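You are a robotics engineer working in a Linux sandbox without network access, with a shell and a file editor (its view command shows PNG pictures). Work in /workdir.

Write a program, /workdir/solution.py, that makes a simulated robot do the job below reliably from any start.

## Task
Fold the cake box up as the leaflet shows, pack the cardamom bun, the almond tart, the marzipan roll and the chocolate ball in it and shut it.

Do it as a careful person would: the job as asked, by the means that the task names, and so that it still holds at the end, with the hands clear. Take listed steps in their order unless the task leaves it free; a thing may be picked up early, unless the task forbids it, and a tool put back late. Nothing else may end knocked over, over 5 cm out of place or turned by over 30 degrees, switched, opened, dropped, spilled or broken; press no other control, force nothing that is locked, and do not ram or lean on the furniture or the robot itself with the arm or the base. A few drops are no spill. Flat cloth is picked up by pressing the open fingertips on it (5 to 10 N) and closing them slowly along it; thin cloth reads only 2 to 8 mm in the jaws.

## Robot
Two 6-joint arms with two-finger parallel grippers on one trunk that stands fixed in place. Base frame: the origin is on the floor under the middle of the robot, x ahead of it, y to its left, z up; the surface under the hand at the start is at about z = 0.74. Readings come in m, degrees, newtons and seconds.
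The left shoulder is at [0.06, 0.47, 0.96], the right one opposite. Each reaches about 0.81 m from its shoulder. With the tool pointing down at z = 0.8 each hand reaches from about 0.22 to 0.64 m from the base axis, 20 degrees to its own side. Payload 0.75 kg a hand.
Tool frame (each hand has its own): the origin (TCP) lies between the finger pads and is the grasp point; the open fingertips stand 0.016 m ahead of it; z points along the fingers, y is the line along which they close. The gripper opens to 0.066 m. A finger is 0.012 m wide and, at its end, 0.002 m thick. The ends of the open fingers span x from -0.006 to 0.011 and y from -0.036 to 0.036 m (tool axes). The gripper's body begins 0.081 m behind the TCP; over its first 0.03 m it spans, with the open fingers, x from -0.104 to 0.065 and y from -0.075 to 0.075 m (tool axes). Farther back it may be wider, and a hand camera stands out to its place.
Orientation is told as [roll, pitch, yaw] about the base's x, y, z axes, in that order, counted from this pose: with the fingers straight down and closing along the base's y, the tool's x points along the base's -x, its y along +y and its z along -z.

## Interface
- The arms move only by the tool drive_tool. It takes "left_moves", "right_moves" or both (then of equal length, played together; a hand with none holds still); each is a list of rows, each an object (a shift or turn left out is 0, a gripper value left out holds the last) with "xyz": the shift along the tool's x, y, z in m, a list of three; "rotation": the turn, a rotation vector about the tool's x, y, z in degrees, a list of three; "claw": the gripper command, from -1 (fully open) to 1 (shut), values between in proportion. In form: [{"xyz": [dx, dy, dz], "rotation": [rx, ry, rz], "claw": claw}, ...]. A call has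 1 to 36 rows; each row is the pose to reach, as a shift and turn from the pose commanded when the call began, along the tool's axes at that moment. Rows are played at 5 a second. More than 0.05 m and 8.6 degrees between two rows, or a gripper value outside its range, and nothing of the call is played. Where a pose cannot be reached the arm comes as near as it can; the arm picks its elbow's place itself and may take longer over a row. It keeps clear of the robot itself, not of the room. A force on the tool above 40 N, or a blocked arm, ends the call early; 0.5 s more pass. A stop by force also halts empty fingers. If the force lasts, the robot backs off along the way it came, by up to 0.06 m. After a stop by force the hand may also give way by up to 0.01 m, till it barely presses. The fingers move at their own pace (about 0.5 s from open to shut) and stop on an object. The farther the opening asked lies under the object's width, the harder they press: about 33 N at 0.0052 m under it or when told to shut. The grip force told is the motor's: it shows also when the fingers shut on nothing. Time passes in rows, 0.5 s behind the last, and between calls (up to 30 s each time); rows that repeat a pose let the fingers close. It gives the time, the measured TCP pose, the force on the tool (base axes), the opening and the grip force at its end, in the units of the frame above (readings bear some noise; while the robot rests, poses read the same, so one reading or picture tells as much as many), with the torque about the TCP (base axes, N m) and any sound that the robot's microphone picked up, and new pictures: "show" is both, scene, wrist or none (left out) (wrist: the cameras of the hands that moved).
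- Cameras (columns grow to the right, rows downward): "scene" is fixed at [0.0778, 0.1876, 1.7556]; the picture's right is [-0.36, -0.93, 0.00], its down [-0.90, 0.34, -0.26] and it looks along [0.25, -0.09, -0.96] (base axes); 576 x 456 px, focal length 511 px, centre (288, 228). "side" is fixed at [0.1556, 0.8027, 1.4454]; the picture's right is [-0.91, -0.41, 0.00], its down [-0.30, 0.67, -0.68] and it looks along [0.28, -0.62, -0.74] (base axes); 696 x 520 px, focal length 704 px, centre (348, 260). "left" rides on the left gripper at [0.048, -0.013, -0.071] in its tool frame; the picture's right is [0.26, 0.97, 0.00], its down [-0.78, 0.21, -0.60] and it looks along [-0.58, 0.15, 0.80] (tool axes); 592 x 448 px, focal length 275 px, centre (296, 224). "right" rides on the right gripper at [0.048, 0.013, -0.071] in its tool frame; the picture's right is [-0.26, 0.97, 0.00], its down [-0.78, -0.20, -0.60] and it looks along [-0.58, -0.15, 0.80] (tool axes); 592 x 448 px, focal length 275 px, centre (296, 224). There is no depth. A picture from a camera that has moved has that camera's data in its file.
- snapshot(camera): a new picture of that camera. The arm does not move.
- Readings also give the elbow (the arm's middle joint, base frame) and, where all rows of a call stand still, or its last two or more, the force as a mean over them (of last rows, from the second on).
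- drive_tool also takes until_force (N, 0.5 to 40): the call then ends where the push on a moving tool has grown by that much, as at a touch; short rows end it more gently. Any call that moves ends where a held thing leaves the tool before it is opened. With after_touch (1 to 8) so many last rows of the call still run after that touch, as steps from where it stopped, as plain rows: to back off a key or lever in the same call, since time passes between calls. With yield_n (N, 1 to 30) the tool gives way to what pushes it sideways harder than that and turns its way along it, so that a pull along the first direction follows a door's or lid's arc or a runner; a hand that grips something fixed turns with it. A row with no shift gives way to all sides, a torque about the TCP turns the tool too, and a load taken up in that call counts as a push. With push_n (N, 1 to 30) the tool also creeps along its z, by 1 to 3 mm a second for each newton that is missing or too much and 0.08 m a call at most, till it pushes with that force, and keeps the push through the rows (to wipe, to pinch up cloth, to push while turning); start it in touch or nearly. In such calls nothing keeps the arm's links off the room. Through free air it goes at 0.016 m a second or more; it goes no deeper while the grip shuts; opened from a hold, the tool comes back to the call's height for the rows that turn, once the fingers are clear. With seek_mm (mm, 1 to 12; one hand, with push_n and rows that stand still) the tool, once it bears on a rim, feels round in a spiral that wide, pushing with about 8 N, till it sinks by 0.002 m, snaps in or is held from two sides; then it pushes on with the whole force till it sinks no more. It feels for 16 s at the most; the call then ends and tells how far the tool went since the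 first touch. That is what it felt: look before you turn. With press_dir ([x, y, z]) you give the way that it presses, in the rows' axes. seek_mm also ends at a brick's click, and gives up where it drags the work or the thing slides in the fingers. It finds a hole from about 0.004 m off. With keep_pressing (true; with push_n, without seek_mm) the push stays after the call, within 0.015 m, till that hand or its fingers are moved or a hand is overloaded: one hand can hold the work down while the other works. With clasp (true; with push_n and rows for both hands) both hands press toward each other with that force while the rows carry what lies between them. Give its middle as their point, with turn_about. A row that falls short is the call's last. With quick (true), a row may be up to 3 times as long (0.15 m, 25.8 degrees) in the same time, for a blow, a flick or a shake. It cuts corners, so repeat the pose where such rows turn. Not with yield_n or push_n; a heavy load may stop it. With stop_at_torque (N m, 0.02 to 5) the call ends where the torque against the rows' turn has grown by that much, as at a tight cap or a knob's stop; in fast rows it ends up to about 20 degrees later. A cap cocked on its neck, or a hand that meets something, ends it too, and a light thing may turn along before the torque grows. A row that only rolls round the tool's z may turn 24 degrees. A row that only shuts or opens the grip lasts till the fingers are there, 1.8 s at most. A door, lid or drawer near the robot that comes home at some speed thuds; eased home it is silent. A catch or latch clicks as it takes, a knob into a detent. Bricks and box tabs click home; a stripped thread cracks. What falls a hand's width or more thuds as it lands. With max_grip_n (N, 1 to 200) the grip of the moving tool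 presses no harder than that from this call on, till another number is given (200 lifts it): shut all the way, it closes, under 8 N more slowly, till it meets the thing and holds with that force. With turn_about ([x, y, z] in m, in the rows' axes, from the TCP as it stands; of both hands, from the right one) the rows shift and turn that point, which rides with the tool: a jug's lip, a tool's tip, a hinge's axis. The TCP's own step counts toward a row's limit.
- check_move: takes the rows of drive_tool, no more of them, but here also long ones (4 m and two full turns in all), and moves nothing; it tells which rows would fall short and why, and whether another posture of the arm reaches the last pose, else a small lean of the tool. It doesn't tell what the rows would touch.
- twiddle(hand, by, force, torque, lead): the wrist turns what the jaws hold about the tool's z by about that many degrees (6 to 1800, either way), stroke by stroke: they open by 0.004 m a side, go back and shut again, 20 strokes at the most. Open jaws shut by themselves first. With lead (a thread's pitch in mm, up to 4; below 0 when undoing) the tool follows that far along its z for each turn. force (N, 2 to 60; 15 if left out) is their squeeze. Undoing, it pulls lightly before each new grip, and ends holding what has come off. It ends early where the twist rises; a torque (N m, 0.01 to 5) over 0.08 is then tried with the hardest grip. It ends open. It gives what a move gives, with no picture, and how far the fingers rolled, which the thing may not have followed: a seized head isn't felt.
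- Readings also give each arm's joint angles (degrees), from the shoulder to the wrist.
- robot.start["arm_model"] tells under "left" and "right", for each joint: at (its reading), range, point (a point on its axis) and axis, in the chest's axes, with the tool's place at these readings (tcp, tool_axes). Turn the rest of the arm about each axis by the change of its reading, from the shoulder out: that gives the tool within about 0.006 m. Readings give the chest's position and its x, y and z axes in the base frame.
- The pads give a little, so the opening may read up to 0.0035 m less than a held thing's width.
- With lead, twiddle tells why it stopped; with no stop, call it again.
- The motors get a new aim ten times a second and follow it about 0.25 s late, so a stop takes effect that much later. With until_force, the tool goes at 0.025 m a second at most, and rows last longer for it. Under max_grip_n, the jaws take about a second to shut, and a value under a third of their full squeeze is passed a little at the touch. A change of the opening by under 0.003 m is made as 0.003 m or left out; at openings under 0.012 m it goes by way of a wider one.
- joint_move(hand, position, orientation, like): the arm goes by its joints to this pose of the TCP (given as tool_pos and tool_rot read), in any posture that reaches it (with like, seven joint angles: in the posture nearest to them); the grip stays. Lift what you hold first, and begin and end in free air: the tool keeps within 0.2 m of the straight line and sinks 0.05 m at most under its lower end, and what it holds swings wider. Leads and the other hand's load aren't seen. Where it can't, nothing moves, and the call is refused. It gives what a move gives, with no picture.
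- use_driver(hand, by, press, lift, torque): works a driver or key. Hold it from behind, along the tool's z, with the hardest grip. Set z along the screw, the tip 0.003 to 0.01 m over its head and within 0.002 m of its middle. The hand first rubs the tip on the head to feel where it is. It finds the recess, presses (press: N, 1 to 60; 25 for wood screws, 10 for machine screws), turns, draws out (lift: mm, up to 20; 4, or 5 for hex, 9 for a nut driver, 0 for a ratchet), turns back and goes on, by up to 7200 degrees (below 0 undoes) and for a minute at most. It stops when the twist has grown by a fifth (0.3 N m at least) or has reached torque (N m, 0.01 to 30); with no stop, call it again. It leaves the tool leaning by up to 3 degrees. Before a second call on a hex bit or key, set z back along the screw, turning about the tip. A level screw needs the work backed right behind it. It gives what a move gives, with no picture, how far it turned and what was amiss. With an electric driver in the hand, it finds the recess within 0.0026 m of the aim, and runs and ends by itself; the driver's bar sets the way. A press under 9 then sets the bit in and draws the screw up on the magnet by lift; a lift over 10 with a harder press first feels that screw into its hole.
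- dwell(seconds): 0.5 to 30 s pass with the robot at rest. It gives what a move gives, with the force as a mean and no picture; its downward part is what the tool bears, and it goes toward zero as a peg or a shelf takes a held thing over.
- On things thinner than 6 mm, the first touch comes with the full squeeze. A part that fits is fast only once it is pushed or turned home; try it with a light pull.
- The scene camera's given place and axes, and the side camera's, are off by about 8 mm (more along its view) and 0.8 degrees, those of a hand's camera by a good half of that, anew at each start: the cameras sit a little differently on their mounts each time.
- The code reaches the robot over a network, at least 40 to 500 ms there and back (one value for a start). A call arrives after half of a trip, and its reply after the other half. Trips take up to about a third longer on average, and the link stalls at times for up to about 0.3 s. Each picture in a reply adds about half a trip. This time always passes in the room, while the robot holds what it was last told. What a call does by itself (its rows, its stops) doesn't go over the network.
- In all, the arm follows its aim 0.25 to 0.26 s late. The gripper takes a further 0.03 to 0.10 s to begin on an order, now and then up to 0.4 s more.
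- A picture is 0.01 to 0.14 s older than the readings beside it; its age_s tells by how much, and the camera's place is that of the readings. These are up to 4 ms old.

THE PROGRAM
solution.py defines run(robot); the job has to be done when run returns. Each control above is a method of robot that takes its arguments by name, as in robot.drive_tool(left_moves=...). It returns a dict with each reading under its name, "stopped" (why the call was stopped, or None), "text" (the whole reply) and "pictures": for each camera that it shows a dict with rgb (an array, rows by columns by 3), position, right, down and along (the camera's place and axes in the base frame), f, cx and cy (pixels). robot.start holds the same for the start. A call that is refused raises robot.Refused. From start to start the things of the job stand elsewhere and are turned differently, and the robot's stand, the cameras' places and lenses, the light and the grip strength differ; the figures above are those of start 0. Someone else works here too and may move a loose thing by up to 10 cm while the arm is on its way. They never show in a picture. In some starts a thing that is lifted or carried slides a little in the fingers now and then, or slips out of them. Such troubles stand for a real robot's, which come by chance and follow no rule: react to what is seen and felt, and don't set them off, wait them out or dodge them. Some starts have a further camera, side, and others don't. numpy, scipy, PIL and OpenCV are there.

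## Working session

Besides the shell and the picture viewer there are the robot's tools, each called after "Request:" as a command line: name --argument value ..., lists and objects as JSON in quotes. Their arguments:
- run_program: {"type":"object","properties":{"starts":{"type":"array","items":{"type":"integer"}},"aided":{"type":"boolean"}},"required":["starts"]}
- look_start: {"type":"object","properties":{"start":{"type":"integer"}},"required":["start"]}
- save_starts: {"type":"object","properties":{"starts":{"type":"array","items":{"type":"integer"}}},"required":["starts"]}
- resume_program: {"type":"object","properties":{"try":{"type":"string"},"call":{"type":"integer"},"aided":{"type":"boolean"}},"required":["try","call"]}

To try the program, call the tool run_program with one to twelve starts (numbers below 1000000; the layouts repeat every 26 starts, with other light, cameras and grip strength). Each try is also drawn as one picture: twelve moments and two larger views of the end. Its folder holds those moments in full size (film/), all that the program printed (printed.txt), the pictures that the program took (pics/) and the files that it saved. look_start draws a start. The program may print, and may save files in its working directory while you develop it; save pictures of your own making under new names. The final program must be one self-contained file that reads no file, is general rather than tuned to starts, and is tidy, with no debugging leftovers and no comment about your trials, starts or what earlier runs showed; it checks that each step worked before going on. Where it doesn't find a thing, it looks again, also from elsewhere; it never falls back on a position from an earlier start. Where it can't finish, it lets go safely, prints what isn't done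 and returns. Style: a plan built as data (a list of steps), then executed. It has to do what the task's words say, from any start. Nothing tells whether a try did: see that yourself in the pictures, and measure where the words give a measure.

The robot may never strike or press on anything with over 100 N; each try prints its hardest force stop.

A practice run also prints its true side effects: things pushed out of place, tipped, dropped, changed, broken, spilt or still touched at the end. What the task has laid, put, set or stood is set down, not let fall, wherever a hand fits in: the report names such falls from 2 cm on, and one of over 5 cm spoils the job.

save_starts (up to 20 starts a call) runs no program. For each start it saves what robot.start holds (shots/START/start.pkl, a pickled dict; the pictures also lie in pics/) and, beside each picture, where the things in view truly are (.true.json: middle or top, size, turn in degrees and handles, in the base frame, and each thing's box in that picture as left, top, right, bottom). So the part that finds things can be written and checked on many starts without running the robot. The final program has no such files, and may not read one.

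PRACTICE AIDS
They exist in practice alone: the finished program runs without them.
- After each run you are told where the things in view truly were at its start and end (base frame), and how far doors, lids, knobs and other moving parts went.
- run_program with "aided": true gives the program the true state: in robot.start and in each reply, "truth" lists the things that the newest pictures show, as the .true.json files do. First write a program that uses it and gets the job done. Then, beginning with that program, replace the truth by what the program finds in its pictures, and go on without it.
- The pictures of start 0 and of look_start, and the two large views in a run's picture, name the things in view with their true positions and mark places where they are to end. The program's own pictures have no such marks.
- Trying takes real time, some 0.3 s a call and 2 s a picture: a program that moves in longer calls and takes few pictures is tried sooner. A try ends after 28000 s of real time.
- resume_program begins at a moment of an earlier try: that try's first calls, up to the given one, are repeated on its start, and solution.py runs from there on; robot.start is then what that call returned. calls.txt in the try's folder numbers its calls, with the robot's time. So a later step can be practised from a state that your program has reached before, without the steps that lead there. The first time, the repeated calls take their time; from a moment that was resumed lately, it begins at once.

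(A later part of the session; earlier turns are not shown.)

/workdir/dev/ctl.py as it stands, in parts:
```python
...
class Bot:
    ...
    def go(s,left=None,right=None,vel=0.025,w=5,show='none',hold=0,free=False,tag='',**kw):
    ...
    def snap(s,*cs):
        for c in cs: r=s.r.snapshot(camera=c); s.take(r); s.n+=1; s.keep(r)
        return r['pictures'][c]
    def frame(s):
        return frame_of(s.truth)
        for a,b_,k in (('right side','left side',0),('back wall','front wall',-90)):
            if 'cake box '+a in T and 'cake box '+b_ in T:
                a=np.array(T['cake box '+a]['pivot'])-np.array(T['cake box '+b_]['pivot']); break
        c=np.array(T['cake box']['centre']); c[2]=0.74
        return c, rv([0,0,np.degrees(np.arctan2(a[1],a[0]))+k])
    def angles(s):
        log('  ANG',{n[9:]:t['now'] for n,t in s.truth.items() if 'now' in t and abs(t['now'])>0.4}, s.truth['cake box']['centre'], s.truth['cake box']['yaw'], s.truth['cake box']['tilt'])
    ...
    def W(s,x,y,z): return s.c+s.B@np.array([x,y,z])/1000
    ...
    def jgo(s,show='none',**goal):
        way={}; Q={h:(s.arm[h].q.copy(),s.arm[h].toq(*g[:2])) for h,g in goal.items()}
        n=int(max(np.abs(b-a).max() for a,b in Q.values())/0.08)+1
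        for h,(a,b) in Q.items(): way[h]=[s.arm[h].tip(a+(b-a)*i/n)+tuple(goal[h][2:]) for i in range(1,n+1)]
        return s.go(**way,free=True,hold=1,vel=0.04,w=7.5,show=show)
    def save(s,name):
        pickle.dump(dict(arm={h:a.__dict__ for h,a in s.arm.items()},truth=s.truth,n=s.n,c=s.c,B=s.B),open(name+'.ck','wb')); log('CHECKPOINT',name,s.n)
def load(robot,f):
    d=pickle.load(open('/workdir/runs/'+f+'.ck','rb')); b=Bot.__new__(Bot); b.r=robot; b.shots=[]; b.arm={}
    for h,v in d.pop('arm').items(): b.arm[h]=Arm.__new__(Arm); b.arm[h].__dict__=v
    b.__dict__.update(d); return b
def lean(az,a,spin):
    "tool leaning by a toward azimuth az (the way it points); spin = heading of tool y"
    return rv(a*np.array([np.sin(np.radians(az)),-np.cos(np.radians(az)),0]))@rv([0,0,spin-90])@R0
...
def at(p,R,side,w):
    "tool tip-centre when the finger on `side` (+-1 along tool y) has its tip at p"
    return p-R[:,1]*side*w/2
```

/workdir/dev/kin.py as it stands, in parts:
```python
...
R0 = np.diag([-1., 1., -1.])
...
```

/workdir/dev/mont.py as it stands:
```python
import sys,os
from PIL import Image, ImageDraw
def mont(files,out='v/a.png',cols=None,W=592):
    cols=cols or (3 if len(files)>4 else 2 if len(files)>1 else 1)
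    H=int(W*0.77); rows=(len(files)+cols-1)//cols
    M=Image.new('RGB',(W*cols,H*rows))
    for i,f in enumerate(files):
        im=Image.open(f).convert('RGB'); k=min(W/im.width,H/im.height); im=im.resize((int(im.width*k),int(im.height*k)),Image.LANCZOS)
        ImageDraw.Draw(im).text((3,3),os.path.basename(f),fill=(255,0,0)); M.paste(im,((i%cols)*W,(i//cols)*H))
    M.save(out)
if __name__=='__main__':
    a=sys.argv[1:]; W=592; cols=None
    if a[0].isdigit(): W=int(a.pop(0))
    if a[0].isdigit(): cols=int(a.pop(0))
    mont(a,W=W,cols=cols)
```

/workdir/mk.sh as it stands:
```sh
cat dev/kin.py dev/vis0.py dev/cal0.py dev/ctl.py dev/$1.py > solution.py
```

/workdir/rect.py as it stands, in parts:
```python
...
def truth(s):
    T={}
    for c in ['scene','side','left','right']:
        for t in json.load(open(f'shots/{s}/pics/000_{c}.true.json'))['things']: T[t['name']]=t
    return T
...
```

```bash
cd /workdir; cat dev/kin.py dev/vis0.py dev/cal0.py
```

```text
import numpy as np, cv2, pickle, os, time, sys
from scipy.spatial.transform import Rotation as Rot
np.set_printoptions(precision=4, suppress=True, linewidth=200)
R0 = np.diag([-1., 1., -1.])
def rpy2R(a): return Rot.from_euler('xyz', a, degrees=True).as_matrix() @ R0
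def rv(v): return cv2.Rodrigues(np.radians(np.array(v,float)))[0]
def rvec(R): return Rot.from_matrix(R).as_rotvec(degrees=True)
def unit(v): v=np.array(v,float); return v/np.linalg.norm(v)
def axes(z, y):
    z=unit(z); y=np.array(y,float); y=unit(y-z*(y@z)); return np.column_stack([np.cross(y,z),y,z])
def Rx(a): c,s=np.cos(a),np.sin(a); return np.array([[1,0,0],[0,c,-s],[0,s,c]])
def Ry(a): c,s=np.cos(a),np.sin(a); return np.array([[c,0,s],[0,1,0],[-s,0,c]])
def Rz(a): c,s=np.cos(a),np.sin(a); return np.array([[c,-s,0],[s,c,0],[0,0,1]])
RT=np.array([[0,0,1],[0,1,0],[-1,0,0.]])
SH={'left':np.array([0.06,0.47,0.96]),'right':np.array([0.06,-0.47,0.96])}
SG={'left':np.array([-1,1,1,-1,1,-1.]),'right':np.ones(6)}
LU=np.hypot(0.3,0.05955); AU=np.arctan2(0.05955,0.3); LF=0.3; LT=0.1998
QLO=np.radians([-175,-104,2,-175,-105,-175]); QHI=np.radians([175,70,178,175,126,175])
def qread(h,r): return np.radians(np.array(r[h+'_joint angles'])[[0,1,3,4,5,6]])*SG[h]
def fk(h,q,jac=False):
    A=Rz(q[0]); e=SH[h]+A@Ry(q[1])@[0.05955,0,0.3]; F=A@Ry(q[1]+q[2]-np.pi/2); w=e+F[:,0]*LF
    G=F@Rx(q[3]); H=G@Ry(q[4]); R=H@Rx(q[5])@RT; p=w+R[:,2]*LT
    if not jac: return p,R
    ax=[np.array([0,0,1.]),A[:,1],A[:,1],F[:,0],G[:,1],H[:,0]]; pt=[SH[h],SH[h],e,w,w,w]
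    return np.array([np.r_[np.cross(a,p-o),a] for a,o in zip(ax,pt)]).T
def ik(h,p,R,near):
    w=p-R[:,2]*LT-SH[h]; a=np.arctan2(w[1],w[0]); r=np.hypot(w[0],w[1]); d=np.linalg.norm(w)
    if d>LU+LF-1e-4: return None
    b=np.arctan2(r,w[2])-np.arccos((LU**2+d*d-LF**2)/(2*LU*d)); el=np.pi-np.arccos((LU**2+LF**2-d*d)/(2*LU*LF))
    q2=b-AU; q3=el+AU
    M=(Rz(a)@Ry(q2+q3-np.pi/2)).T@R@RT.T
    best=None
    for sg in (1,-1):
        q5=sg*np.arccos(np.clip(M[0,0],-1,1)); q4=np.arctan2(sg*M[1,0],-sg*M[2,0]); q6=np.arctan2(sg*M[0,1],sg*M[0,2])
        q=np.array([a,q2,q3,q4,q5,q6])
        if best is None or np.abs(q-near).sum()<np.abs(best-near).sum(): best=q
    return best
from scipy.optimize import least_squares
from scipy.ndimage import map_coordinates
TOP=0.0025
HALF=[(0,-188),(32.5,-188),(35,-191),(67.3,-191),(69.8,-188),(86.2,-188),(89.2,-131),(93.3,-131),(93.3,-82),(91.8,-76),(91.8,-74.3),(94.9,-74.3),(94.9,-133.5),(132.9,-133.5),(143,-113.2),(143,-74.3),(144.9,-74.3),(144.9,74.3),(143,74.3),(143,113.2),(132.9,133.5),(94.9,133.5),(94.9,74.3),(91.8,74.3),(91.8,131),(87.5,131),(87.5,136),(96.3,138),(105,143.5),(114,153),(122,165),(132.4,185.5),(132.4,249.1),(88,266.6),(88,274),(82.5,274),(70.8,318.3),(0,318.3)]
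SLOT=[(32.3,-72.3),(32.3,-68),(68.8,-68),(68.8,-72.3)]
def segments(half=HALF,slot=SLOT):
    H=np.array(half,float); S=np.array(slot,float); out=[]
    for m in (1,-1):
        for a,b in list(zip(H[:-1],H[1:]))+list(zip(S,np.roll(S,-1,0))):
            a=a*[m,1]; b=b*[m,1]; out.append((a,b) if m>0 else (b,a))
    return np.array(out)
def samples(seg,step=4):
    I=[];T=[]
    for i,(a,b) in enumerate(seg):
        L=np.linalg.norm(b-a)
        if L<6: continue
        n=max(1,int((L-3)/step))
        for k in range(n): I.append(i); T.append((1.5+(L-3)*(k+.5)/n)/L)
    return np.array(I),np.array(T)
def pts(seg,I,T):
    a,b=seg[I,0],seg[I,1]; P=a+(b-a)*T[:,None]; d=b-a; d/=np.linalg.norm(d,axis=1)[:,None]; N=np.c_[d[:,1],-d[:,0]]
    return np.c_[P/1000,np.full(len(P),TOP)],np.c_[N,np.zeros(len(P))]
def camof(p): return np.array(p['position']),np.column_stack([unit(p['right']),unit(p['down']),unit(p['along'])])
def project(p,o,R,P):
    d=(P-o)@R; z=np.maximum(d[...,2],1e-3); return np.stack([p['cx']-.5+p['f']*d[...,0]/z,p['cy']-.5+p['f']*d[...,1]/z],-1)
def look(im,uv): return map_coordinates(im,[uv[...,1],uv[...,0]],order=1,mode='constant',cval=np.nan)
def prep(p):
    im=cv2.GaussianBlur(p['rgb'].astype('f4'),(0,0),0.7); V=im.max(2); ratio=(im[...,2]+2)/(im[...,0]+2)
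    dark=(V<95)&(ratio>0.62)|(V<45)
    dark=cv2.morphologyEx(dark.astype('u1'),cv2.MORPH_OPEN,np.ones((7,7),'u1')); dark=cv2.dilate(dark,np.ones((7,7),'u1'))>0
    card=(ratio>0.68)&(V>105); wood=(ratio<0.62)&~dark
    p['blue']=np.where(dark,np.nan,im[...,2]); p['cls']=np.where(dark,0,card*1.-wood*1.).astype('f4'); p['ratio']=ratio
def find(p,o,R,P,N,rng):
    uv=project(p,o,R,P); t=project(p,o,R,P+np.c_[-N[:,1],N[:,0],N[:,2]]*1e-3)-uv; n=np.c_[t[:,1],-t[:,0]]; n/=np.linalg.norm(n,axis=1)[:,None]+1e-9
    n*=np.sign(((project(p,o,R,P+N*1e-3)-uv)*n).sum(1))[:,None]
    s=np.arange(-rng-2,rng+2.01,.5); pr=look(p['blue'],uv[:,None]+n[:,None]*s[None,:,None])
    g=(pr[:,:-4]-pr[:,4:])/(pr[:,:-4]+20); g=np.nan_to_num(g,nan=0); s=s[2:-2]
    g2=g*np.exp(-.5*(s/(rng*1.2))**2); k=np.clip(g2.argmax(1),1,len(s)-2); i=np.arange(len(k))
    d=np.nan_to_num(pr[:,1:-3]-pr[:,3:-1]); 
    kk=np.clip(k[:,None]+np.arange(-3,4),0,len(s)-1); w=np.maximum(d[i[:,None],kk],0)**2; off=(w*s[kk]).sum(1)/(w.sum(1)+1e-9)
    ins=look(p['cls'],uv+n*(off-2.5)[:,None])
    ok=(g[i,k]>0.25)&(ins>0.3)&(np.abs(off)<rng)&(((P-o)@R)[:,2]>0.03)
    return uv+n*off[:,None],n,ok
def moved(o,R,x,piv):
    D=cv2.Rodrigues(np.array(x[3:]))[0]; return piv+D@(o-piv)+x[:3],D@R
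def fitcam(p,P,N,piv,sig=(0.006,0.07),rng=np.random.default_rng(0)):
    o0,R0_=camof(p); sg=np.repeat(sig,3); x=np.zeros(6)
    Pi=P[::3]-N[::3]*.005; Po=P[::3]+N[::3]*.005
    for blur,sc in ((4,1),(3,.4),(2,.15)):
        c=cv2.GaussianBlur(p['cls'],(0,0),blur)
        X=np.vstack([x,x+rng.normal(size=(400,6))*sg*sc]); S=[]
        for y in X:
            o,R=moved(o0,R0_,y,piv); S.append(np.nansum(np.maximum(look(c,project(p,o,R,Pi))-look(c,project(p,o,R,Po)),-.3))-.5*((y/sg)**2).sum())
        x=X[np.argmax(S)]
    for r in (10,6,3,2):
        uv,n,ok=find(p,*moved(o0,R0_,x,piv),P,N,r)
        f=lambda y: np.r_[((project(p,*moved(o0,R0_,y,piv),P[ok])-uv[ok])*n[ok]).sum(1),y/sg]
        res=least_squares(f,x,loss='soft_l1',f_scale=.5,x_scale=sg); x=res.x
    cov=np.linalg.inv(res.jac.T@res.jac)
    return x,uv,n,ok,np.median(np.abs(res.fun[:-6])) if ok.any() else 9,np.sqrt(np.diag(cov))
def frame_of(T):
    Y=[];C=[]
    K={'right side':(91.4,0),'left side':(-91.4,0),'front wall':(0,-76.5),'back wall':(0,76.6),'wall top':(0,-129.7),'inner wall':(0,-136.4),'right front ear':(118.7,-73.2),'left front ear':(-118.7,-73.2),'right back ear':(118.7,73.2),'left back ear':(-118.7,73.2)}
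    A=[(0,0)];Bv=[T['cake box']['centre'][:2]]
    for k,v in K.items():
        if 'cake box '+k in T and 'ear' not in k and k not in('wall top','inner wall') or 'cake box '+k in T and all(abs(t.get('now',0))<1 for t in T.values()): A.append(v); Bv.append(T['cake box '+k]['pivot'][:2])
    A=np.array(A)@[1,1j]/1000; Bv=np.array(Bv)@[1,1j]; r=((Bv-Bv.mean())*np.conj(A-A.mean())).sum(); r/=abs(r); c=Bv.mean()-r*A.mean()
    return np.array([c.real,c.imag,0.74]),Rz(np.angle(r))
MO={'left':np.array([48.15,-12.66,-70.75])/1000,'right':np.array([48.15,12.66,-70.75])/1000}
MR={h:Rot.from_matrix(np.array([[0.256*s,0.9667,0],[-0.7755,0.2054*s,-0.597],[-0.5771,0.1528*s,0.8023]]).T).as_matrix() for h,s in (('left',1),('right',-1))}
TIP=np.array([0.0032,0,0.016])
def fmodel(w):
    P=[];Q=[]
    for sg in (1,-1):
        for a,d,n in (((8.14,2.12,16),(7.35,14.7,-35),14),((8.14,0,16),(-9.8,0,0),5),((-1.66,0,16),(-12.25,3.5,-35),14)):
            for u in np.linspace(.12 if n>5 else .2,1 if n>5 else .8,n): P.append((np.array(a)+np.array(d)*u+[0,w*500,0])*[1,sg,1]); Q.append(np.array(d)*[1,sg,1])
    return np.array(P)/1000,np.array(Q)/1000
def mount(h,x): return MO[h]+x[:3],cv2.Rodrigues(np.array(x[3:6]))[0]@MR[h]
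def ffind(p,o,R,P,Q,w,rng):
    V=cv2.GaussianBlur(p['rgb'].astype('f4').mean(2),(0,0),.6)
    uv=project(p,o,R,P); t=project(p,o,R,P+Q*.01)-uv; n=np.c_[t[:,1],-t[:,0]]; n/=np.linalg.norm(n,axis=1)[:,None]
    c=project(p,o,R,np.c_[0*P[:,0]+.002,np.sign(P[:,1])*(w/2+.003),0*P[:,0]+.002]); n*=np.sign(((uv-c)*n).sum(1))[:,None]
    s=np.arange(-rng-1,rng+1.01,.5); pr=np.nan_to_num(look(V,uv[:,None]+n[:,None]*s[None,:,None])); d=pr[:,2:]-pr[:,:-2]; s=s[1:-1]
    k=(d*(pr[:,:-2]<130)).argmax(1); i=np.arange(len(k)); kk=np.clip(k[:,None]+np.arange(-3,4),0,len(s)-1); ww=np.maximum(d[i[:,None],kk],0)**2; off=(ww*s[kk]).sum(1)/(ww.sum(1)+1e-9)
    return uv+n*off[:,None],n,d[i,k]>15
def fitmount(h,S):
    x=np.zeros(6); sg=np.array([.004,.003,.006,.007,.007,.007]); P,Q=fmodel(0.066)
    for r in (24,10,4,2):
        M=[ffind(p,*mount(h,x),P,Q,0.066,r) for p in S]
        x=least_squares(lambda y: np.concatenate([y/sg*.5]+[((project(p,*mount(h,y),P[ok])-uv[ok])*n[ok]).sum(1) for p,(uv,n,ok) in zip(S,M)]),x,loss='soft_l1',f_scale=.5,x_scale=sg).x
    return x
def grav(q):
    A=Rz(q[0]); e=A@Ry(q[1])@[0.05955,0,0.3]; F=A@Ry(q[1]+q[2]-np.pi/2); w=e+F[:,0]*LF; G=F@Rx(q[3]); H=G@Ry(q[4])
    m=0.96*0.1*H[:,0]; m3=m+0.96*(w-e)+0.135*F[:,0]; m2=m3+(1.69+.55)*e
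    return -9.81*np.array([0]+[v[1]*a[0]-v[0]*a[1] for v,a in ((m2,A[:,1]),(m3,A[:,1]),(m,F[:,0]),(m,G[:,1]))]+[0])
def dqof(x,q): return x[6:12]+x[12:18]*grav(q)
def camera(p,x):
    h=p['cam']; q=p['q'][h]; tp,tR=fk(h,q+dqof(x,q)); o,R=mount(h,x); return tp+tR@o,tR@R
def calibrate(h,S,c,B):
    seg=segments(); P,N=pts(seg,*samples(seg)); P=P@B.T+c; N=N@B.T
    xm=fitmount(h,S); sg=np.r_[[.0005]*3,[.003]*3,.02,.02,.02,.03,.04,.06,1e-6,.001,.001,.006,.006,1e-6]; x0=np.r_[xm,np.zeros(12)]; E=[]
    for p in S:
        prep(p); o,R=camera(p,x0); p2=dict(p,position=o,right=R[:,0],down=R[:,1],along=R[:,2]); tp,tR=fk(h,p['q'][h]); piv=tp+tR@TIP
        y,_,_,_,_,sd=fitcam(p2,P,N,piv,(0.005,0.045)); E.append(moved(o,R,y,piv)+(sd,))
    def f0(y):
        r=[(y-x0)/sg]
        for p,(o1,R1,sd) in zip(S,E):
            o,R=camera(p,y); r.append(np.r_[(o-o1)/(sd[:3].max()+.003),np.radians(rvec(R@R1.T))/(sd[3:].max()+.006)])
        return np.concatenate(r)
    x=least_squares(f0,x0,loss='soft_l1',x_scale=sg).x
    for r in (8,4,3):
        M=[find(p,*camera(p,x),P,N,r) for p in S]
        res=least_squares(lambda y: np.concatenate([(y-x0)/sg]+[((project(p,*camera(p,y),P[ok])-uv[ok])*n[ok]).sum(1)*.3 for p,(uv,n,ok) in zip(S,M)]),x,loss='soft_l1',f_scale=.3,x_scale=sg,max_nfev=12); x=res.x
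    log('CAL',h,np.round(x[:3]*1e3,1),np.round((x-x0)[:3]*1e3,1),np.round(np.degrees(x[3:]),2),np.mean(np.abs(res.fun[18:]))/.3,[m[2].sum() for m in M])
    return x
```

```bash
cd /workdir; python3 dev/mont.py 500 3 runs/008_start19/pics/028_left.png runs/008_start19/pics/029_left.png runs/008_start19/pics/032_left.png runs/008_start19/pics/033_left.png runs/008_start19/pics/034_left.png runs/008_start19/pics/038_side.png; cat shots/0/pics/000_scene.true.json | python3 -c "
import json,sys
d=json.load(sys.stdin)
d=d if isinstance(d,list) else d.get('things',d)
for t in d[:6]: print(t)
"
```

```text
{'name': 'cake box', 'centre': [0.313, 0.167, 0.741], 'size': [0.183, 0.153, 0.003], 'yaw': -15.0, 'tilt': 0, 'foot_top_z': [0.74, 0.743], 'box': [222, 209, 304, 306]}
{'name': 'cardamom bun', 'centre': [0.471, -0.09, 0.757], 'size': [0.054, 0.054, 0.026], 'yaw': -157.0, 'tilt': 0, 'foot_top_z': [0.744, 0.77], 'box': [335, 133, 361, 157]}
{'name': 'cake box inside', 'top': [0.313, 0.169, 0.743], 'size': [0.156, 0.116], 'yaw': -15.0}
{'name': 'almond tart', 'centre': [0.43, -0.207, 0.757], 'size': [0.063, 0.045, 0.026], 'yaw': -73.0, 'tilt': 0, 'foot_top_z': [0.744, 0.769], 'box': [394, 129, 421, 153]}
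{'name': 'marzipan roll', 'centre': [0.51, -0.175, 0.756], 'size': [0.068, 0.026, 0.023], 'yaw': -62.0, 'tilt': 2, 'foot_top_z': [0.744, 0.768], 'box': [363, 107, 383, 131]}
{'name': 'chocolate ball', 'centre': [0.393, -0.12, 0.759], 'size': [0.035, 0.035, 0.03], 'yaw': -157.0, 'tilt': 0, 'foot_top_z': [0.744, 0.773], 'box': [367, 162, 384, 179]}
```

View /workdir/v/a.png

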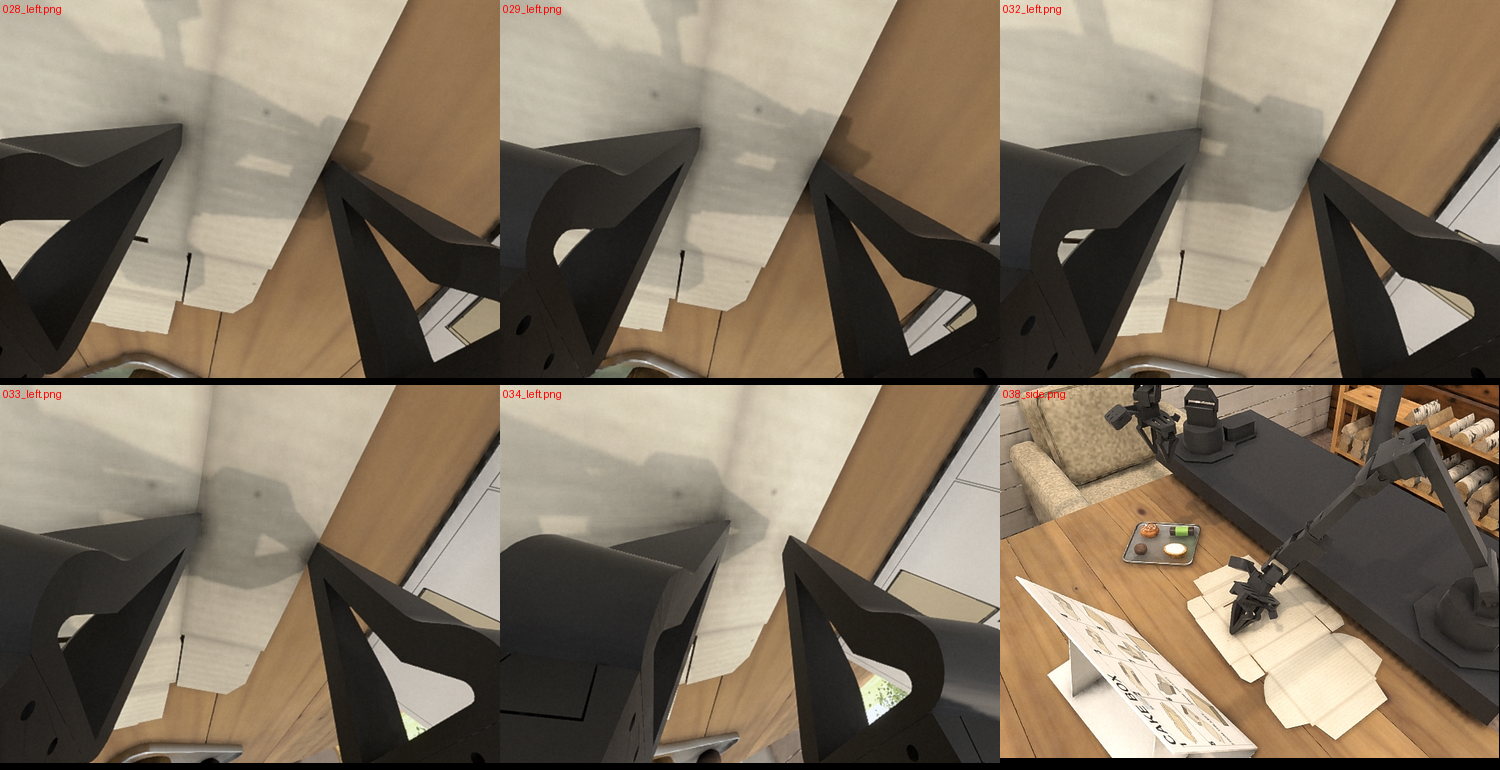

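View /workdir/start0/pics/000_side.png

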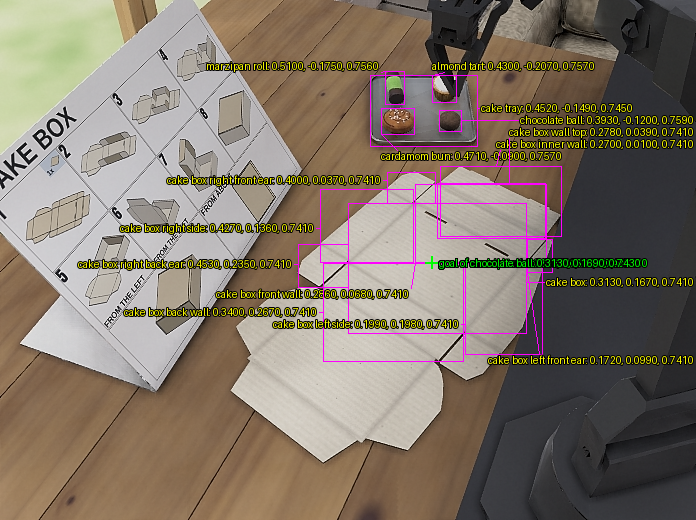

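```bash
cd /workdir; cat > dev/e6.py <<'E'
def run(robot):
    b=load(robot,'007_start19/cal'); W=b.W; B=b.B
    b.jgo(right=(np.array([0.30,-0.30,0.95]),R0))
    O=lambda a: B@lean(0,a,0)
    F=[0,0,-10]
    def ang(): return b.truth['cake box right side']['now']
    for k,(g,top) in enumerate(((4,35),(4,45),(6,45),(6,45))):
        if k: b.snap('scene'); b.c,b.B=b.frame(); B=b.B; b.angles()
        R=O(-3.5); p=W(86 if k==0 else 88,0,3)
        b.jgo(left=(at(p+[0,0,.08],R,-1,.066),R,0.066))
        b.go(left=[(at(p+[0,0,.01],R,-1,.066),R)],free=True,hold=1)
        b.go(left=[(at(p,R,-1,.066),R),(at(p,R,-1,.066),R,None,F)],vel=.004)
        a0=np.radians(ang()); w=min(.058,.0535*np.cos(a0)+.003)
        b.go(left=[(at(p,R,-1,w),R,0.0,F)],hold=4,max_grip_n=g,show='wrist'); b.angles()
        for a in (top*.5,top):
            R=O(a); b.go(left=[(at(p,R,-1,w),R,None,F)],w=6,show='wrist',tag=f'a{a}'); b.angles()
        b.go(left=[(at(p,R,-1,.066),R,0.066,F)],hold=2,show='wrist'); b.angles()
        b.go(left=[(at(p+[0,0,.08],R,-1,.066),R,0.066)],hold=2,show='wrist'); b.angles()
        b.save(f's{k}')
    robot.dwell(seconds=20); b.snap('side'); b.angles()
E
./mk.sh e6
```

```text
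bash: ./mk.sh: Permission denied
```

Request:
resume_program --try "007_start19" --call 15 --aided true

```text
start 19: the program ran to its end; ended at 80 s after 14 calls; force stops 0; side effects: none; picture: runs/009_start19/film.png
truly, at the start (base frame, m): cake box middle [0.314, 0.13, 0.741], turned -5.0 degrees; cardamom bun middle [0.374, -0.297, 0.757], turned 47.0 degrees; cake box inside top [0.314, 0.132, 0.743], turned -5.0 degrees; almond tart middle [0.364, -0.173, 0.757], turned 131.0 degrees; marzipan roll middle [0.304, -0.236, 0.756], turned 142.0 degrees; chocolate ball middle [0.433, -0.238, 0.759], turned 47.0 degrees; cake box front wall middle [0.305, 0.027, 0.741], turned to -0.0 degrees (shut 90.0, open 0.0); cake box wall top middle [0.303, -0.002, 0.741], turned to -0.0 degrees (shut 90.0, open 0.0); cake box right front ear middle [0.423, 0.018, 0.741], turned to -0.0 degrees (shut 90.0, open 0.0); cake box right side middle [0.432, 0.12, 0.741], turned to -0.0 degrees (shut 90.0, open 0.0); cake box inner wall middle [0.3, -0.032, 0.741], turned to -0.0 degrees (shut 90.0, open 0.0); cake box left front ear middle [0.188, 0.038, 0.741], turned to -0.0 degrees (shut 90.0, open 0.0); cake box back wall middle [0.323, 0.233, 0.741], turned to -0.0 degrees (shut 90.0, open 0.0); cake box left side middle [0.196, 0.14, 0.741], turned to -0.0 degrees (shut 90.0, open 0.0); cake box right back ear middle [0.44, 0.223, 0.741], turned to 0.0 degrees (shut 90.0, open 0.0); cake tray middle [0.367, -0.235, 0.745], turned 47.0 degrees
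truly, at the end (base frame, m): cake box middle [0.309, 0.127, 0.742], turned -6.0 degrees; cardamom bun middle [0.374, -0.297, 0.757], turned 47.0 degrees; cake box inside top [0.309, 0.128, 0.743], turned -6.0 degrees; almond tart middle [0.364, -0.173, 0.757], turned 131.0 degrees; marzipan roll middle [0.304, -0.236, 0.756], turned 142.0 degrees; chocolate ball middle [0.433, -0.238, 0.759], turned 47.0 degrees; cake box right side middle [0.426, 0.115, 0.742], turned to 0.0 degrees (shut 90.0, open 0.0); cake box right back ear middle [0.436, 0.217, 0.742], turned to 0.4 degrees (shut 90.0, open 0.0); cake box right front ear middle [0.416, 0.013, 0.742], turned to 1.1 degrees (shut 90.0, open 0.0); cake box back wall middle [0.319, 0.23, 0.742], turned to 0.2 degrees (shut 90.0, open 0.0); cake box front wall middle [0.299, 0.024, 0.742], turned to 0.4 degrees (shut 90.0, open 0.0); cake box wall top middle [0.296, -0.006, 0.742], turned to -0.0 degrees (shut 90.0, open 0.0); cake box inner wall middle [0.293, -0.035, 0.742], turned to -0.0 degrees (shut 90.0, open 0.0); cake box right lid wing middle [0.435, 0.32, 0.742], turned to 0.0 degrees (shut 90.0, open 0.0); cake box leaflet middle [0.643, 0.17, 0.873], turned -82.0 degrees; cake box left side middle [0.191, 0.138, 0.742], turned to 0.1 degrees (shut 90.0, open 0.0)
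truly, parts that move: cake box front wall turns from 90 (shut) to 0 (open) degrees: -0 at the start, -0 to 0.4 on the way, 0.4 at the end; cake box wall top turns from 90 (shut) to 0 (open) degrees: -0 at the start, -0 to -0 on the way, -0 at the end; cake box right front ear turns from 90 (shut) to 0 (open) degrees: -0 at the start, -0 to 1.1 on the way, 1.1 at the end; cake box right side turns from 90 (shut) to 0 (open) degrees: -0 at the start, -0 to 8.2 on the way, 0 at the end; cake box inner wall turns from 90 (shut) to 0 (open) degrees: -0 at the start, -0 to -0 on the way, -0 at the end; cake box left front ear turns from 90 (shut) to 0 (open) degrees: -0 at the start, -0 to -0 on the way, -0 at the end; cake box back wall turns from 90 (shut) to 0 (open) degrees: -0 at the start, -0 to 0.2 on the way, 0.2 at the end; cake box left side turns from 90 (shut) to 0 (open) degrees: -0 at the start, -0 to 0.1 on the way, 0.1 at the end
```

```bash
cd /workdir; cat mk.sh; chmod +x mk.sh; ./mk.sh e6 && tail -3 solution.py
```

```text
cat dev/kin.py dev/vis0.py dev/cal0.py dev/ctl.py dev/$1.py > solution.py
        b.go(left=[(at(p+[0,0,.08],R,-1,.066),R,0.066)],hold=2,show='wrist'); b.angles()
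        b.save(f's{k}')
    robot.dwell(seconds=20); b.snap('side'); b.angles()
```

Request:
resume_program --try "007_start19" --call 15 --aided true

```text
start 19: the program ran to its end; ended at 147 s after 38 calls; force stops 0; side effects: none; picture: runs/010_start19/film.png
truly, at the start (base frame, m): cake box middle [0.314, 0.13, 0.741], turned -5.0 degrees; cardamom bun middle [0.374, -0.297, 0.757], turned 47.0 degrees; cake box inside top [0.314, 0.132, 0.743], turned -5.0 degrees; almond tart middle [0.364, -0.173, 0.757], turned 131.0 degrees; marzipan roll middle [0.304, -0.236, 0.756], turned 142.0 degrees; chocolate ball middle [0.433, -0.238, 0.759], turned 47.0 degrees; cake box front wall middle [0.305, 0.027, 0.741], turned to -0.0 degrees (shut 90.0, open 0.0); cake box wall top middle [0.303, -0.002, 0.741], turned to -0.0 degrees (shut 90.0, open 0.0); cake box right front ear middle [0.423, 0.018, 0.741], turned to -0.0 degrees (shut 90.0, open 0.0); cake box right side middle [0.432, 0.12, 0.741], turned to -0.0 degrees (shut 90.0, open 0.0); cake box inner wall middle [0.3, -0.032, 0.741], turned to -0.0 degrees (shut 90.0, open 0.0); cake box left front ear middle [0.188, 0.038, 0.741], turned to -0.0 degrees (shut 90.0, open 0.0); cake box back wall middle [0.323, 0.233, 0.741], turned to -0.0 degrees (shut 90.0, open 0.0); cake box left side middle [0.196, 0.14, 0.741], turned to -0.0 degrees (shut 90.0, open 0.0); cake box right back ear middle [0.44, 0.223, 0.741], turned to 0.0 degrees (shut 90.0, open 0.0); cake tray middle [0.367, -0.235, 0.745], turned 47.0 degrees
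truly, at the end (base frame, m): cake box middle [0.272, 0.126, 0.742], turned -1.0 degrees; cardamom bun middle [0.374, -0.297, 0.757], turned 47.0 degrees; cake box inside top [0.272, 0.128, 0.743], turned -1.0 degrees; almond tart middle [0.364, -0.173, 0.757], turned 131.0 degrees; marzipan roll middle [0.304, -0.236, 0.756], turned 142.0 degrees; chocolate ball middle [0.433, -0.238, 0.759], turned 47.0 degrees; cake box right side middle [0.39, 0.124, 0.742], turned to 0.0 degrees (shut 90.0, open 0.0); cake box right front ear middle [0.388, 0.021, 0.742], turned to 0.1 degrees (shut 90.0, open 0.0); cake box right back ear middle [0.392, 0.226, 0.742], turned to 0.2 degrees (shut 90.0, open 0.0); cake box front wall middle [0.27, 0.023, 0.742], turned to 0.0 degrees (shut 90.0, open 0.0); cake box back wall middle [0.274, 0.23, 0.742], turned to -0.0 degrees (shut 90.0, open 0.0); cake box wall top middle [0.269, -0.007, 0.742], turned to -0.0 degrees (shut 90.0, open 0.0); cake box inner wall middle [0.268, -0.036, 0.742], turned to 0.0 degrees (shut 90.0, open 0.0); cake box right lid wing middle [0.384, 0.328, 0.742], turned to 0.0 degrees (shut 90.0, open 0.0); cake tray middle [0.367, -0.235, 0.745], turned 47.0 degrees; cake box leaflet middle [0.643, 0.17, 0.873], turned -82.0 degrees
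truly, parts that move: cake box front wall turns from 90 (shut) to 0 (open) degrees: -0 at the start, -0 to 0.1 on the way, 0 at the end; cake box wall top turns from 90 (shut) to 0 (open) degrees: -0 at the start, -0 to -0 on the way, -0 at the end; cake box right front ear turns from 90 (shut) to 0 (open) degrees: -0 at the start, -0 to 0.1 on the way, 0.1 at the end; cake box right side turns from 90 (shut) to 0 (open) degrees: -0 at the start, -0 to -0 on the way, 0 at the end; cake box inner wall turns from 90 (shut) to 0 (open) degrees: -0 at the start, -0 to -0 on the way, 0 at the end; cake box left front ear turns from 90 (shut) to 0 (open) degrees: -0 at the start, -0 to -0 on the way, -0 at the end; cake box back wall turns from 90 (shut) to 0 (open) degrees: -0 at the start, -0 to -0 on the way, -0 at the end; cake box left side turns from 90 (shut) to 0 (open) degrees: -0 at the start, -0 to -0 on the way, 0 at the end
```

```bash
cd /workdir; head -30 runs/010_start19/log.txt; ls runs/010_start19/pics/*.png | head -5; python3 dev/mont.py 592 3 $(ls runs/010_start19/pics/*left.png | head -3)
```

```text
16  r t 56.4 [  18.8 -427.9  215.2] e [-2.8  2.   5.2] F [10.  9.  0.] w 0.066 0.1
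17  l t 60.2 [118.7  -0.4  76.3] e [-0.3 -0.4 -4.7] F [-13.  12.   2.] w 0.066 0.1
18  l t 61.8 [116.6  -0.8   7. ] e [-2.3 -0.8 -4. ] F [ 2. -1.  4.] w 0.066 0.1
19  l t 63.4 [115.5  -0.3   1.5] e [-3.5 -0.3  0.5] F [-4.  3. 21.] w 0.0646 0.1
20  l t 65.2 [115.6   0.2   1.1] e [ 1.4  0.2 -0.1] F [12. -8.  1.] w 0.0548 2.4
  ANG {} [0.313, 0.131, 0.742] -5.0 0
21 a17.5 l t 67.1 [106.4   1.3   8.8] e [-6.6  1.3 -2.7] F [10. -9.  2.] w 0.0408 0.0
  ANG {} [0.306, 0.131, 0.741] -4.0 0
22 a35 l t 68.6 [100.1   2.    9.6] e [-9.   2.  -9.6] F [ 8. -7. -5.] w 0.0174 0.1
  ANG {} [0.309, 0.131, 0.742] -3.0 0
23  l t 70.2 [107.6   1.2  22.4] e [-5.4  1.2  0.5] F [-6.  7.  3.] w 0.0658 0.1
  ANG {} [0.298, 0.129, 0.742] -3.0 0
24  l t 72.3 [114.4   1.3 102.6] e [1.3 1.3 0.6] F [-1.  1. -8.] w 0.066 0.0
  ANG {} [0.297, 0.13, 0.742] -3.0 0
CHECKPOINT s0 24
  ANG {} [0.297, 0.13, 0.742] -3.0 0
26  l t 76.1 [118.4  -0.3  80. ] e [-2.5 -0.3 -1. ] F [-13.  10.   0.] w 0.066 0.1
27  l t 77.6 [120.5  -0.9  10.1] e [-0.5 -0.9 -0.9] F [ 3. -3.  5.] w 0.066 0.1
28  l t 79.2 [120.8  -0.8   1.3] e [-0.1 -0.8  0.3] F [ 7. -6. 18.] w 0.0653 0.1
29  l t 81.0 [116.1  -0.3   1.3] e [-0.1 -0.3 -0. ] F [ 14. -10.   1.] w 0.0486 4.3
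  ANG {} [0.298, 0.13, 0.741] -3.0 0
30 a22.5 l t 83.5 [105.7   1.7   8.9] e [-8.4  1.7 -5. ] F [ 6. -9. -1.] w 0.0303 0.1
  ANG {} [0.297, 0.13, 0.741] -2.0 0
31 a45 l t 85.3 [97.2  5.8  7.1] e [-10.8   5.8 -15.9] F [ 2. -2.  5.] w 0.0 0.0
  ANG {} [0.297, 0.13, 0.742] -2.0 0
32  l t 86.8 [111.6   5.8  26.1] e [ 0.3  5.8 -0.2] F [-2.  9. 11.] w 0.064 0.0
  ANG {} [0.291, 0.129, 0.742] -2.0 0
33  l t 89.0 [113.3   2.1 109.5] e [1.9 2.1 3.1] F [-0.  1. -8.] w 0.0658 0.0
  ANG {} [0.289, 0.129, 0.742] -3.0 0
CHECKPOINT s1 33
runs/010_start19/pics/023_right.png
runs/010_start19/pics/030_left.png
runs/010_start19/pics/031_left.png
runs/010_start19/pics/033_left.png
runs/010_start19/pics/034_left.png
```

View /workdir/v/a.png

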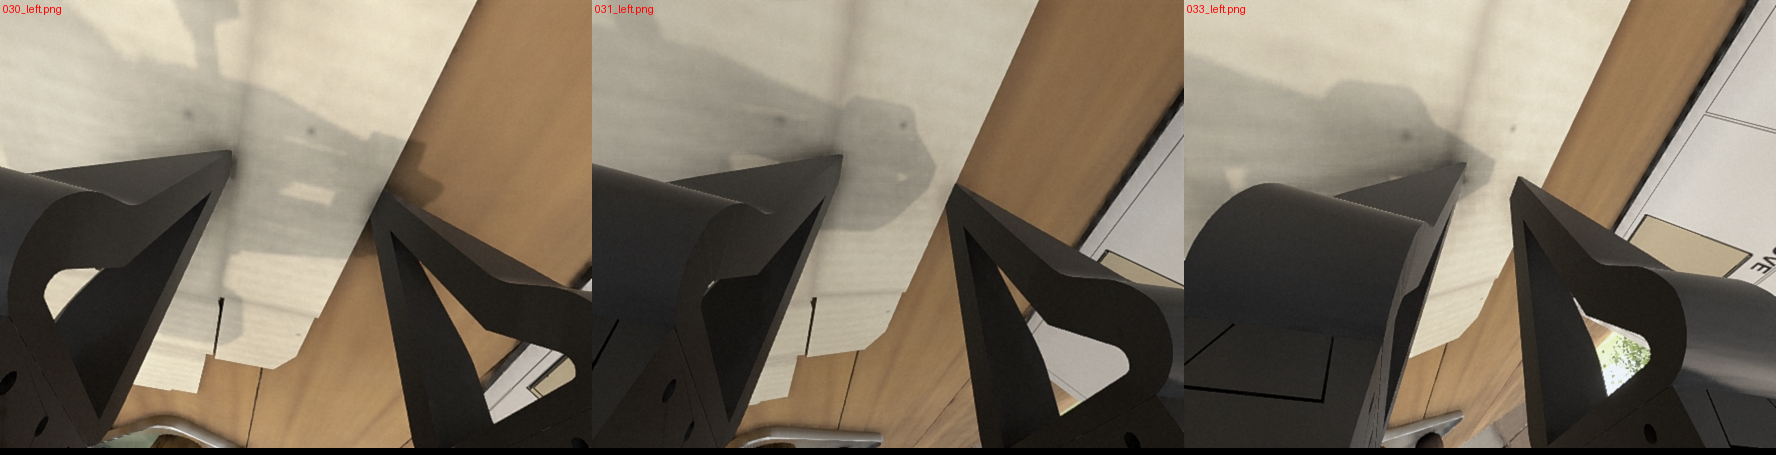

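```bash
cd /workdir; cat > dev/e7.py <<'E'
def run(robot):
    b=load(robot,'007_start19/cal'); W=b.W; B=b.B
    b.jgo(right=(np.array([0.30,-0.30,0.95]),R0))
    Rl=B@lean(-90,20,0); ph=W(0,-20,3)
    b.jgo(left=(ph+[0,0,.06],Rl,0.0)); b.go(left=[(ph+[0,0,.008],Rl)],free=True,hold=1)
    b.go(left=[(ph,Rl),(ph,Rl,None,[0,0,-22])],vel=.004,hold=2)
    b.save('held')
    w=.03
    for k,(a,Fz,Fy) in enumerate(((50,-6,8),(35,-12,10))):
        R=B@lean(90,a,90)
        P=lambda y,z: at(W(0,y,z),R,-1,w)
        b.jgo(right=(P(-205,40),R,w)); b.go(right=[(P(-200,8),R)],free=True,hold=1)
        F=B@[0,0,Fz]
        b.go(right=[(P(-197,1.5),R),(P(-196,1.5),R,None,F)],vel=.004,hold=1,show='wrist',tag='down')
        b.go(right=[(P(-186,1.5),R,None,F)],vel=.003,hold=1,show='wrist',tag='touch'); b.angles()
        b.go(right=[(P(-182,1.5),R,None,B@[0,Fy,Fz])],vel=.001,hold=2,show='wrist',tag='push'); b.angles()
        b.go(right=[(P(-180,12),R,None,B@[0,Fy/2,0])],vel=.005,hold=1,show='wrist',tag='rise'); b.angles()
        b.snap('side')
        b.go(right=[(P(-205,20),R)],hold=1,show='wrist',tag='back'); b.angles()
E
./mk.sh e7
```

```text
(no output)
```

Request:
resume_program --try "007_start19" --call 15 --aided true

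```text
start 19: the program crashed; ended at 81 s after 12 calls; force stops 2, the hardest at 45 N; side effects: none; picture: runs/011_start19/film.png
truly, at the start (base frame, m): cake box middle [0.314, 0.13, 0.741], turned -5.0 degrees; cardamom bun middle [0.374, -0.297, 0.757], turned 47.0 degrees; cake box inside top [0.314, 0.132, 0.743], turned -5.0 degrees; almond tart middle [0.364, -0.173, 0.757], turned 131.0 degrees; marzipan roll middle [0.304, -0.236, 0.756], turned 142.0 degrees; chocolate ball middle [0.433, -0.238, 0.759], turned 47.0 degrees; cake box front wall middle [0.305, 0.027, 0.741], turned to -0.0 degrees (shut 90.0, open 0.0); cake box wall top middle [0.303, -0.002, 0.741], turned to -0.0 degrees (shut 90.0, open 0.0); cake box right front ear middle [0.423, 0.018, 0.741], turned to -0.0 degrees (shut 90.0, open 0.0); cake box right side middle [0.432, 0.12, 0.741], turned to -0.0 degrees (shut 90.0, open 0.0); cake box inner wall middle [0.3, -0.032, 0.741], turned to -0.0 degrees (shut 90.0, open 0.0); cake box left front ear middle [0.188, 0.038, 0.741], turned to -0.0 degrees (shut 90.0, open 0.0); cake box back wall middle [0.323, 0.233, 0.741], turned to -0.0 degrees (shut 90.0, open 0.0); cake box left side middle [0.196, 0.14, 0.741], turned to -0.0 degrees (shut 90.0, open 0.0); cake box right back ear middle [0.44, 0.223, 0.741], turned to 0.0 degrees (shut 90.0, open 0.0); cake tray middle [0.367, -0.235, 0.745], turned 47.0 degrees
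truly, at the end (base frame, m): cake box middle [0.315, 0.131, 0.742], turned -5.0 degrees; cardamom bun middle [0.374, -0.297, 0.757], turned 47.0 degrees; cake box inside top [0.315, 0.133, 0.743], turned -5.0 degrees; almond tart middle [0.364, -0.173, 0.757], turned 131.0 degrees; marzipan roll middle [0.304, -0.236, 0.756], turned 142.0 degrees; chocolate ball middle [0.433, -0.238, 0.759], turned 47.0 degrees; cake box inner wall middle [0.301, -0.031, 0.742], turned to -0.0 degrees (shut 90.0, open 0.0); cake box wall top middle [0.304, -0.001, 0.742], turned to -0.0 degrees (shut 90.0, open 0.0); cake box front wall middle [0.306, 0.029, 0.742], turned to 0.0 degrees (shut 90.0, open 0.0); cake box left side middle [0.197, 0.141, 0.742], turned to 0.0 degrees (shut 90.0, open 0.0); cake box back wall middle [0.324, 0.234, 0.741], turned to -0.0 degrees (shut 90.0, open 0.0); cake box right side middle [0.433, 0.122, 0.742], turned to 0.0 degrees (shut 90.0, open 0.0); cake box left front ear middle [0.189, 0.039, 0.742], turned to 0.0 degrees (shut 90.0, open 0.0); cake box right front ear middle [0.424, 0.019, 0.742], turned to 0.0 degrees (shut 90.0, open 0.0); cake box left back ear middle [0.206, 0.244, 0.742], turned to 0.0 degrees (shut 90.0, open 0.0); cake box right back ear middle [0.441, 0.224, 0.742], turned to 0.0 degrees (shut 90.0, open 0.0)
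truly, parts that move: cake box front wall turns from 90 (shut) to 0 (open) degrees: -0 at the start, -0 to -0 on the way, 0 at the end; cake box wall top turns from 90 (shut) to 0 (open) degrees: -0 at the start, -0 to -0 on the way, -0 at the end; cake box right front ear turns from 90 (shut) to 0 (open) degrees: -0 at the start, -0 to -0 on the way, 0 at the end; cake box right side turns from 90 (shut) to 0 (open) degrees: -0 at the start, -0 to -0 on the way, 0 at the end; cake box inner wall turns from 90 (shut) to 0 (open) degrees: -0 at the start, -0 to -0 on the way, -0 at the end; cake box left front ear turns from 90 (shut) to 0 (open) degrees: -0 at the start, -0 to -0 on the way, 0 at the end; cake box back wall turns from 90 (shut) to 0 (open) degrees: -0 at the start, -0 to -0 on the way, -0 at the end; cake box left side turns from 90 (shut) to 0 (open) degrees: -0 at the start, -0 to -0 on the way, 0 at the end
Traceback (most recent call last):
  File "solution.py", line 292, in run
    b.jgo(right=(P(-205,40),R,w)); b.go(right=[(P(-200,8),R)],free=True,hold=1)
    ~~~~~^^^^^^^^^^^^^^^^^^^^^^^^
  File "solution.py", line 253, in jgo
    way={}; Q={h:(s.arm[h].q.copy(),s.arm[h].toq(*g[:2])) for h,g in goal.items()}
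                                    ~~~~~~~~~~~~^^^^^^^^
  File "solution.py", line 171, in toq
    if q is None or (q<QLO).any() or (q>QHI).any(): raise ValueError(f'{s.h} out of reach {p} {None if q is None else np.degrees(q)}')
                                                    ^^^^^^^^^^^^^^^^^^^^^^^^^^^^^^^^^^^^^^^^^^^^^^^^^^^^^^^^^^^^^^^^^^^^^^^^^^^^^^^^^^
ValueError: right out of reach [ 0.2981 -0.0619  0.7886] [  51.0929   25.8179  116.9731 -110.3784  -21.1772  176.7907]
```

```bash
cd /workdir; cat runs/011_start19/log.txt | cut -c1-250; ls runs/011_start19/pics/*.png; python3 - <<'E'
import pickle
d=pickle.load(open('shots/19/start.pkl','rb'))
for j in d['arm_model']['right']['joints'] if 'joints' in d['arm_model']['right'] else d['arm_model']['right'].items(): print(j)
E
```

```text
16  r t 56.4 [  18.8 -427.9  215.2] e [-2.8  2.   5.2] F [10.  9.  0.] w 0.066 0.1
17  l t 60.8 [ -0.7 -20.7  60.9] e [-0.7 -0.7 -2.1] F [-6.  7.  4.] w 0.0 21.5
18  l t 62.4 [ -2.8 -19.9   8.3] e [-2.8  0.1 -2.7] F [ 2. -0.  4.] w 0.0 21.6
19  l t 64.2 [ -3.4 -19.9   4.3] e [-3.4  0.1  1.3] F [ 1. -4. 30.] w 0.0 22.0
CHECKPOINT held 19
20  r t 69.8 [   4.6 -197.1   49.2] e [ 4.6 -1.8 -2.3] F [2. 3. 4.] w 0.03 0.2
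21  r t 71.1 [   3.5 -191.4   18.7] e [ 3.5 -1.  -0.8] F [-5. -8.  7.] w 0.03 0.0
22 down r t 72.7 [   2.2 -189.    11.6] e [ 2.2 -2.6 -1.4] F [ -4. -13.  19.] w 0.0283 0.2
   TEXT ['stops so far: 1, the hardest at 45 N', 'stopped in row 4 (right hand): the force on the tool passed its limit at 45 N (the readings are from after the stop); the commanded pose is now the measured one']
STOP stopped in row 4 (right hand): the force on the tool passed its limit at 45 N (the readings are from after the stop); the commanded pose is now the measured one
23 touch r t 74.4 [   2.7 -187.8   12.6] e [0. 0. 0.] F [1. 3. 0.] w 0.03 0.0
  ANG {} [0.314, 0.13, 0.741] -5.0 0
   TEXT ['stops so far: 2, the hardest at 45 N', 'stopped in row 8 (right hand): the force on the tool passed its limit at 41 N (the readings are from after the stop); the commanded pose is now the measured one']
STOP stopped in row 8 (right hand): the force on the tool passed its limit at 41 N (the readings are from after the stop); the commanded pose is now the measured one
24 push r t 76.7 [   3.3 -186.7   12.4] e [0. 0. 0.] F [-0.  1.  0.] w 0.0298 0.1
  ANG {} [0.315, 0.13, 0.741] -5.0 0
   TEXT ['stops so far: 2, the hardest at 45 N']
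25 rise r t 78.7 [  -6.7 -165.3   25.5] e [-6.7  5.   2. ] F [-0. -2. -6.] w 0.03 0.1
  ANG {} [0.315, 0.131, 0.742] -5.0 0
   TEXT ['stops so far: 2, the hardest at 45 N']
27 back r t 80.6 [  -1.9 -196.5   30.2] e [-1.9 -1.2 -1.3] F [  5.  10. -10.] w 0.03 0.0
  ANG {} [0.315, 0.131, 0.742] -5.0 0
runs/011_start19/pics/023_right.png
runs/011_start19/pics/033_right.png
runs/011_start19/pics/034_right.png
runs/011_start19/pics/035_right.png
runs/011_start19/pics/037_right.png
runs/011_start19/pics/038_side.png
runs/011_start19/pics/039_right.png
('at', [12.39, 6.4, 0.0, 91.66, -0.08, 82.7, 12.28])
('range', [[-175.0, 175.0], [-104.0, 70.0], [0.0, 0.0], [2.0, 178.0], [-175.0, 175.0], [-105.0, 126.0], [-175.0, 175.0]])
('point', [[0.06, -0.47, -0.0481], [0.06, -0.47, 0.0], [0.06, -0.47, 0.0], [0.1505, -0.4501, 0.2915], [0.3439, -0.4076, 0.2634], [0.4406, -0.3864, 0.2494], [0.4393, -0.3868, 0.1447]])
('axis', [[0.0, 0.0, 1.0], [-0.2146, 0.9767, 0.0], [0.0, 0.0, 0.0], [-0.2146, 0.9767, 0.0], [0.967, 0.2125, -0.1403], [-0.2148, 0.9767, -0.0014], [-0.0128, -0.0043, -0.9999]])
('slides', [False, False, False, False, False, False, False])
('tcp', [0.4381, -0.3872, 0.0497])
('tool_axes', [[-0.9999, -0.0014, 0.012], [-0.0014, 1.0, -0.0043], [-0.012, -0.0043, -0.9999]])
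```

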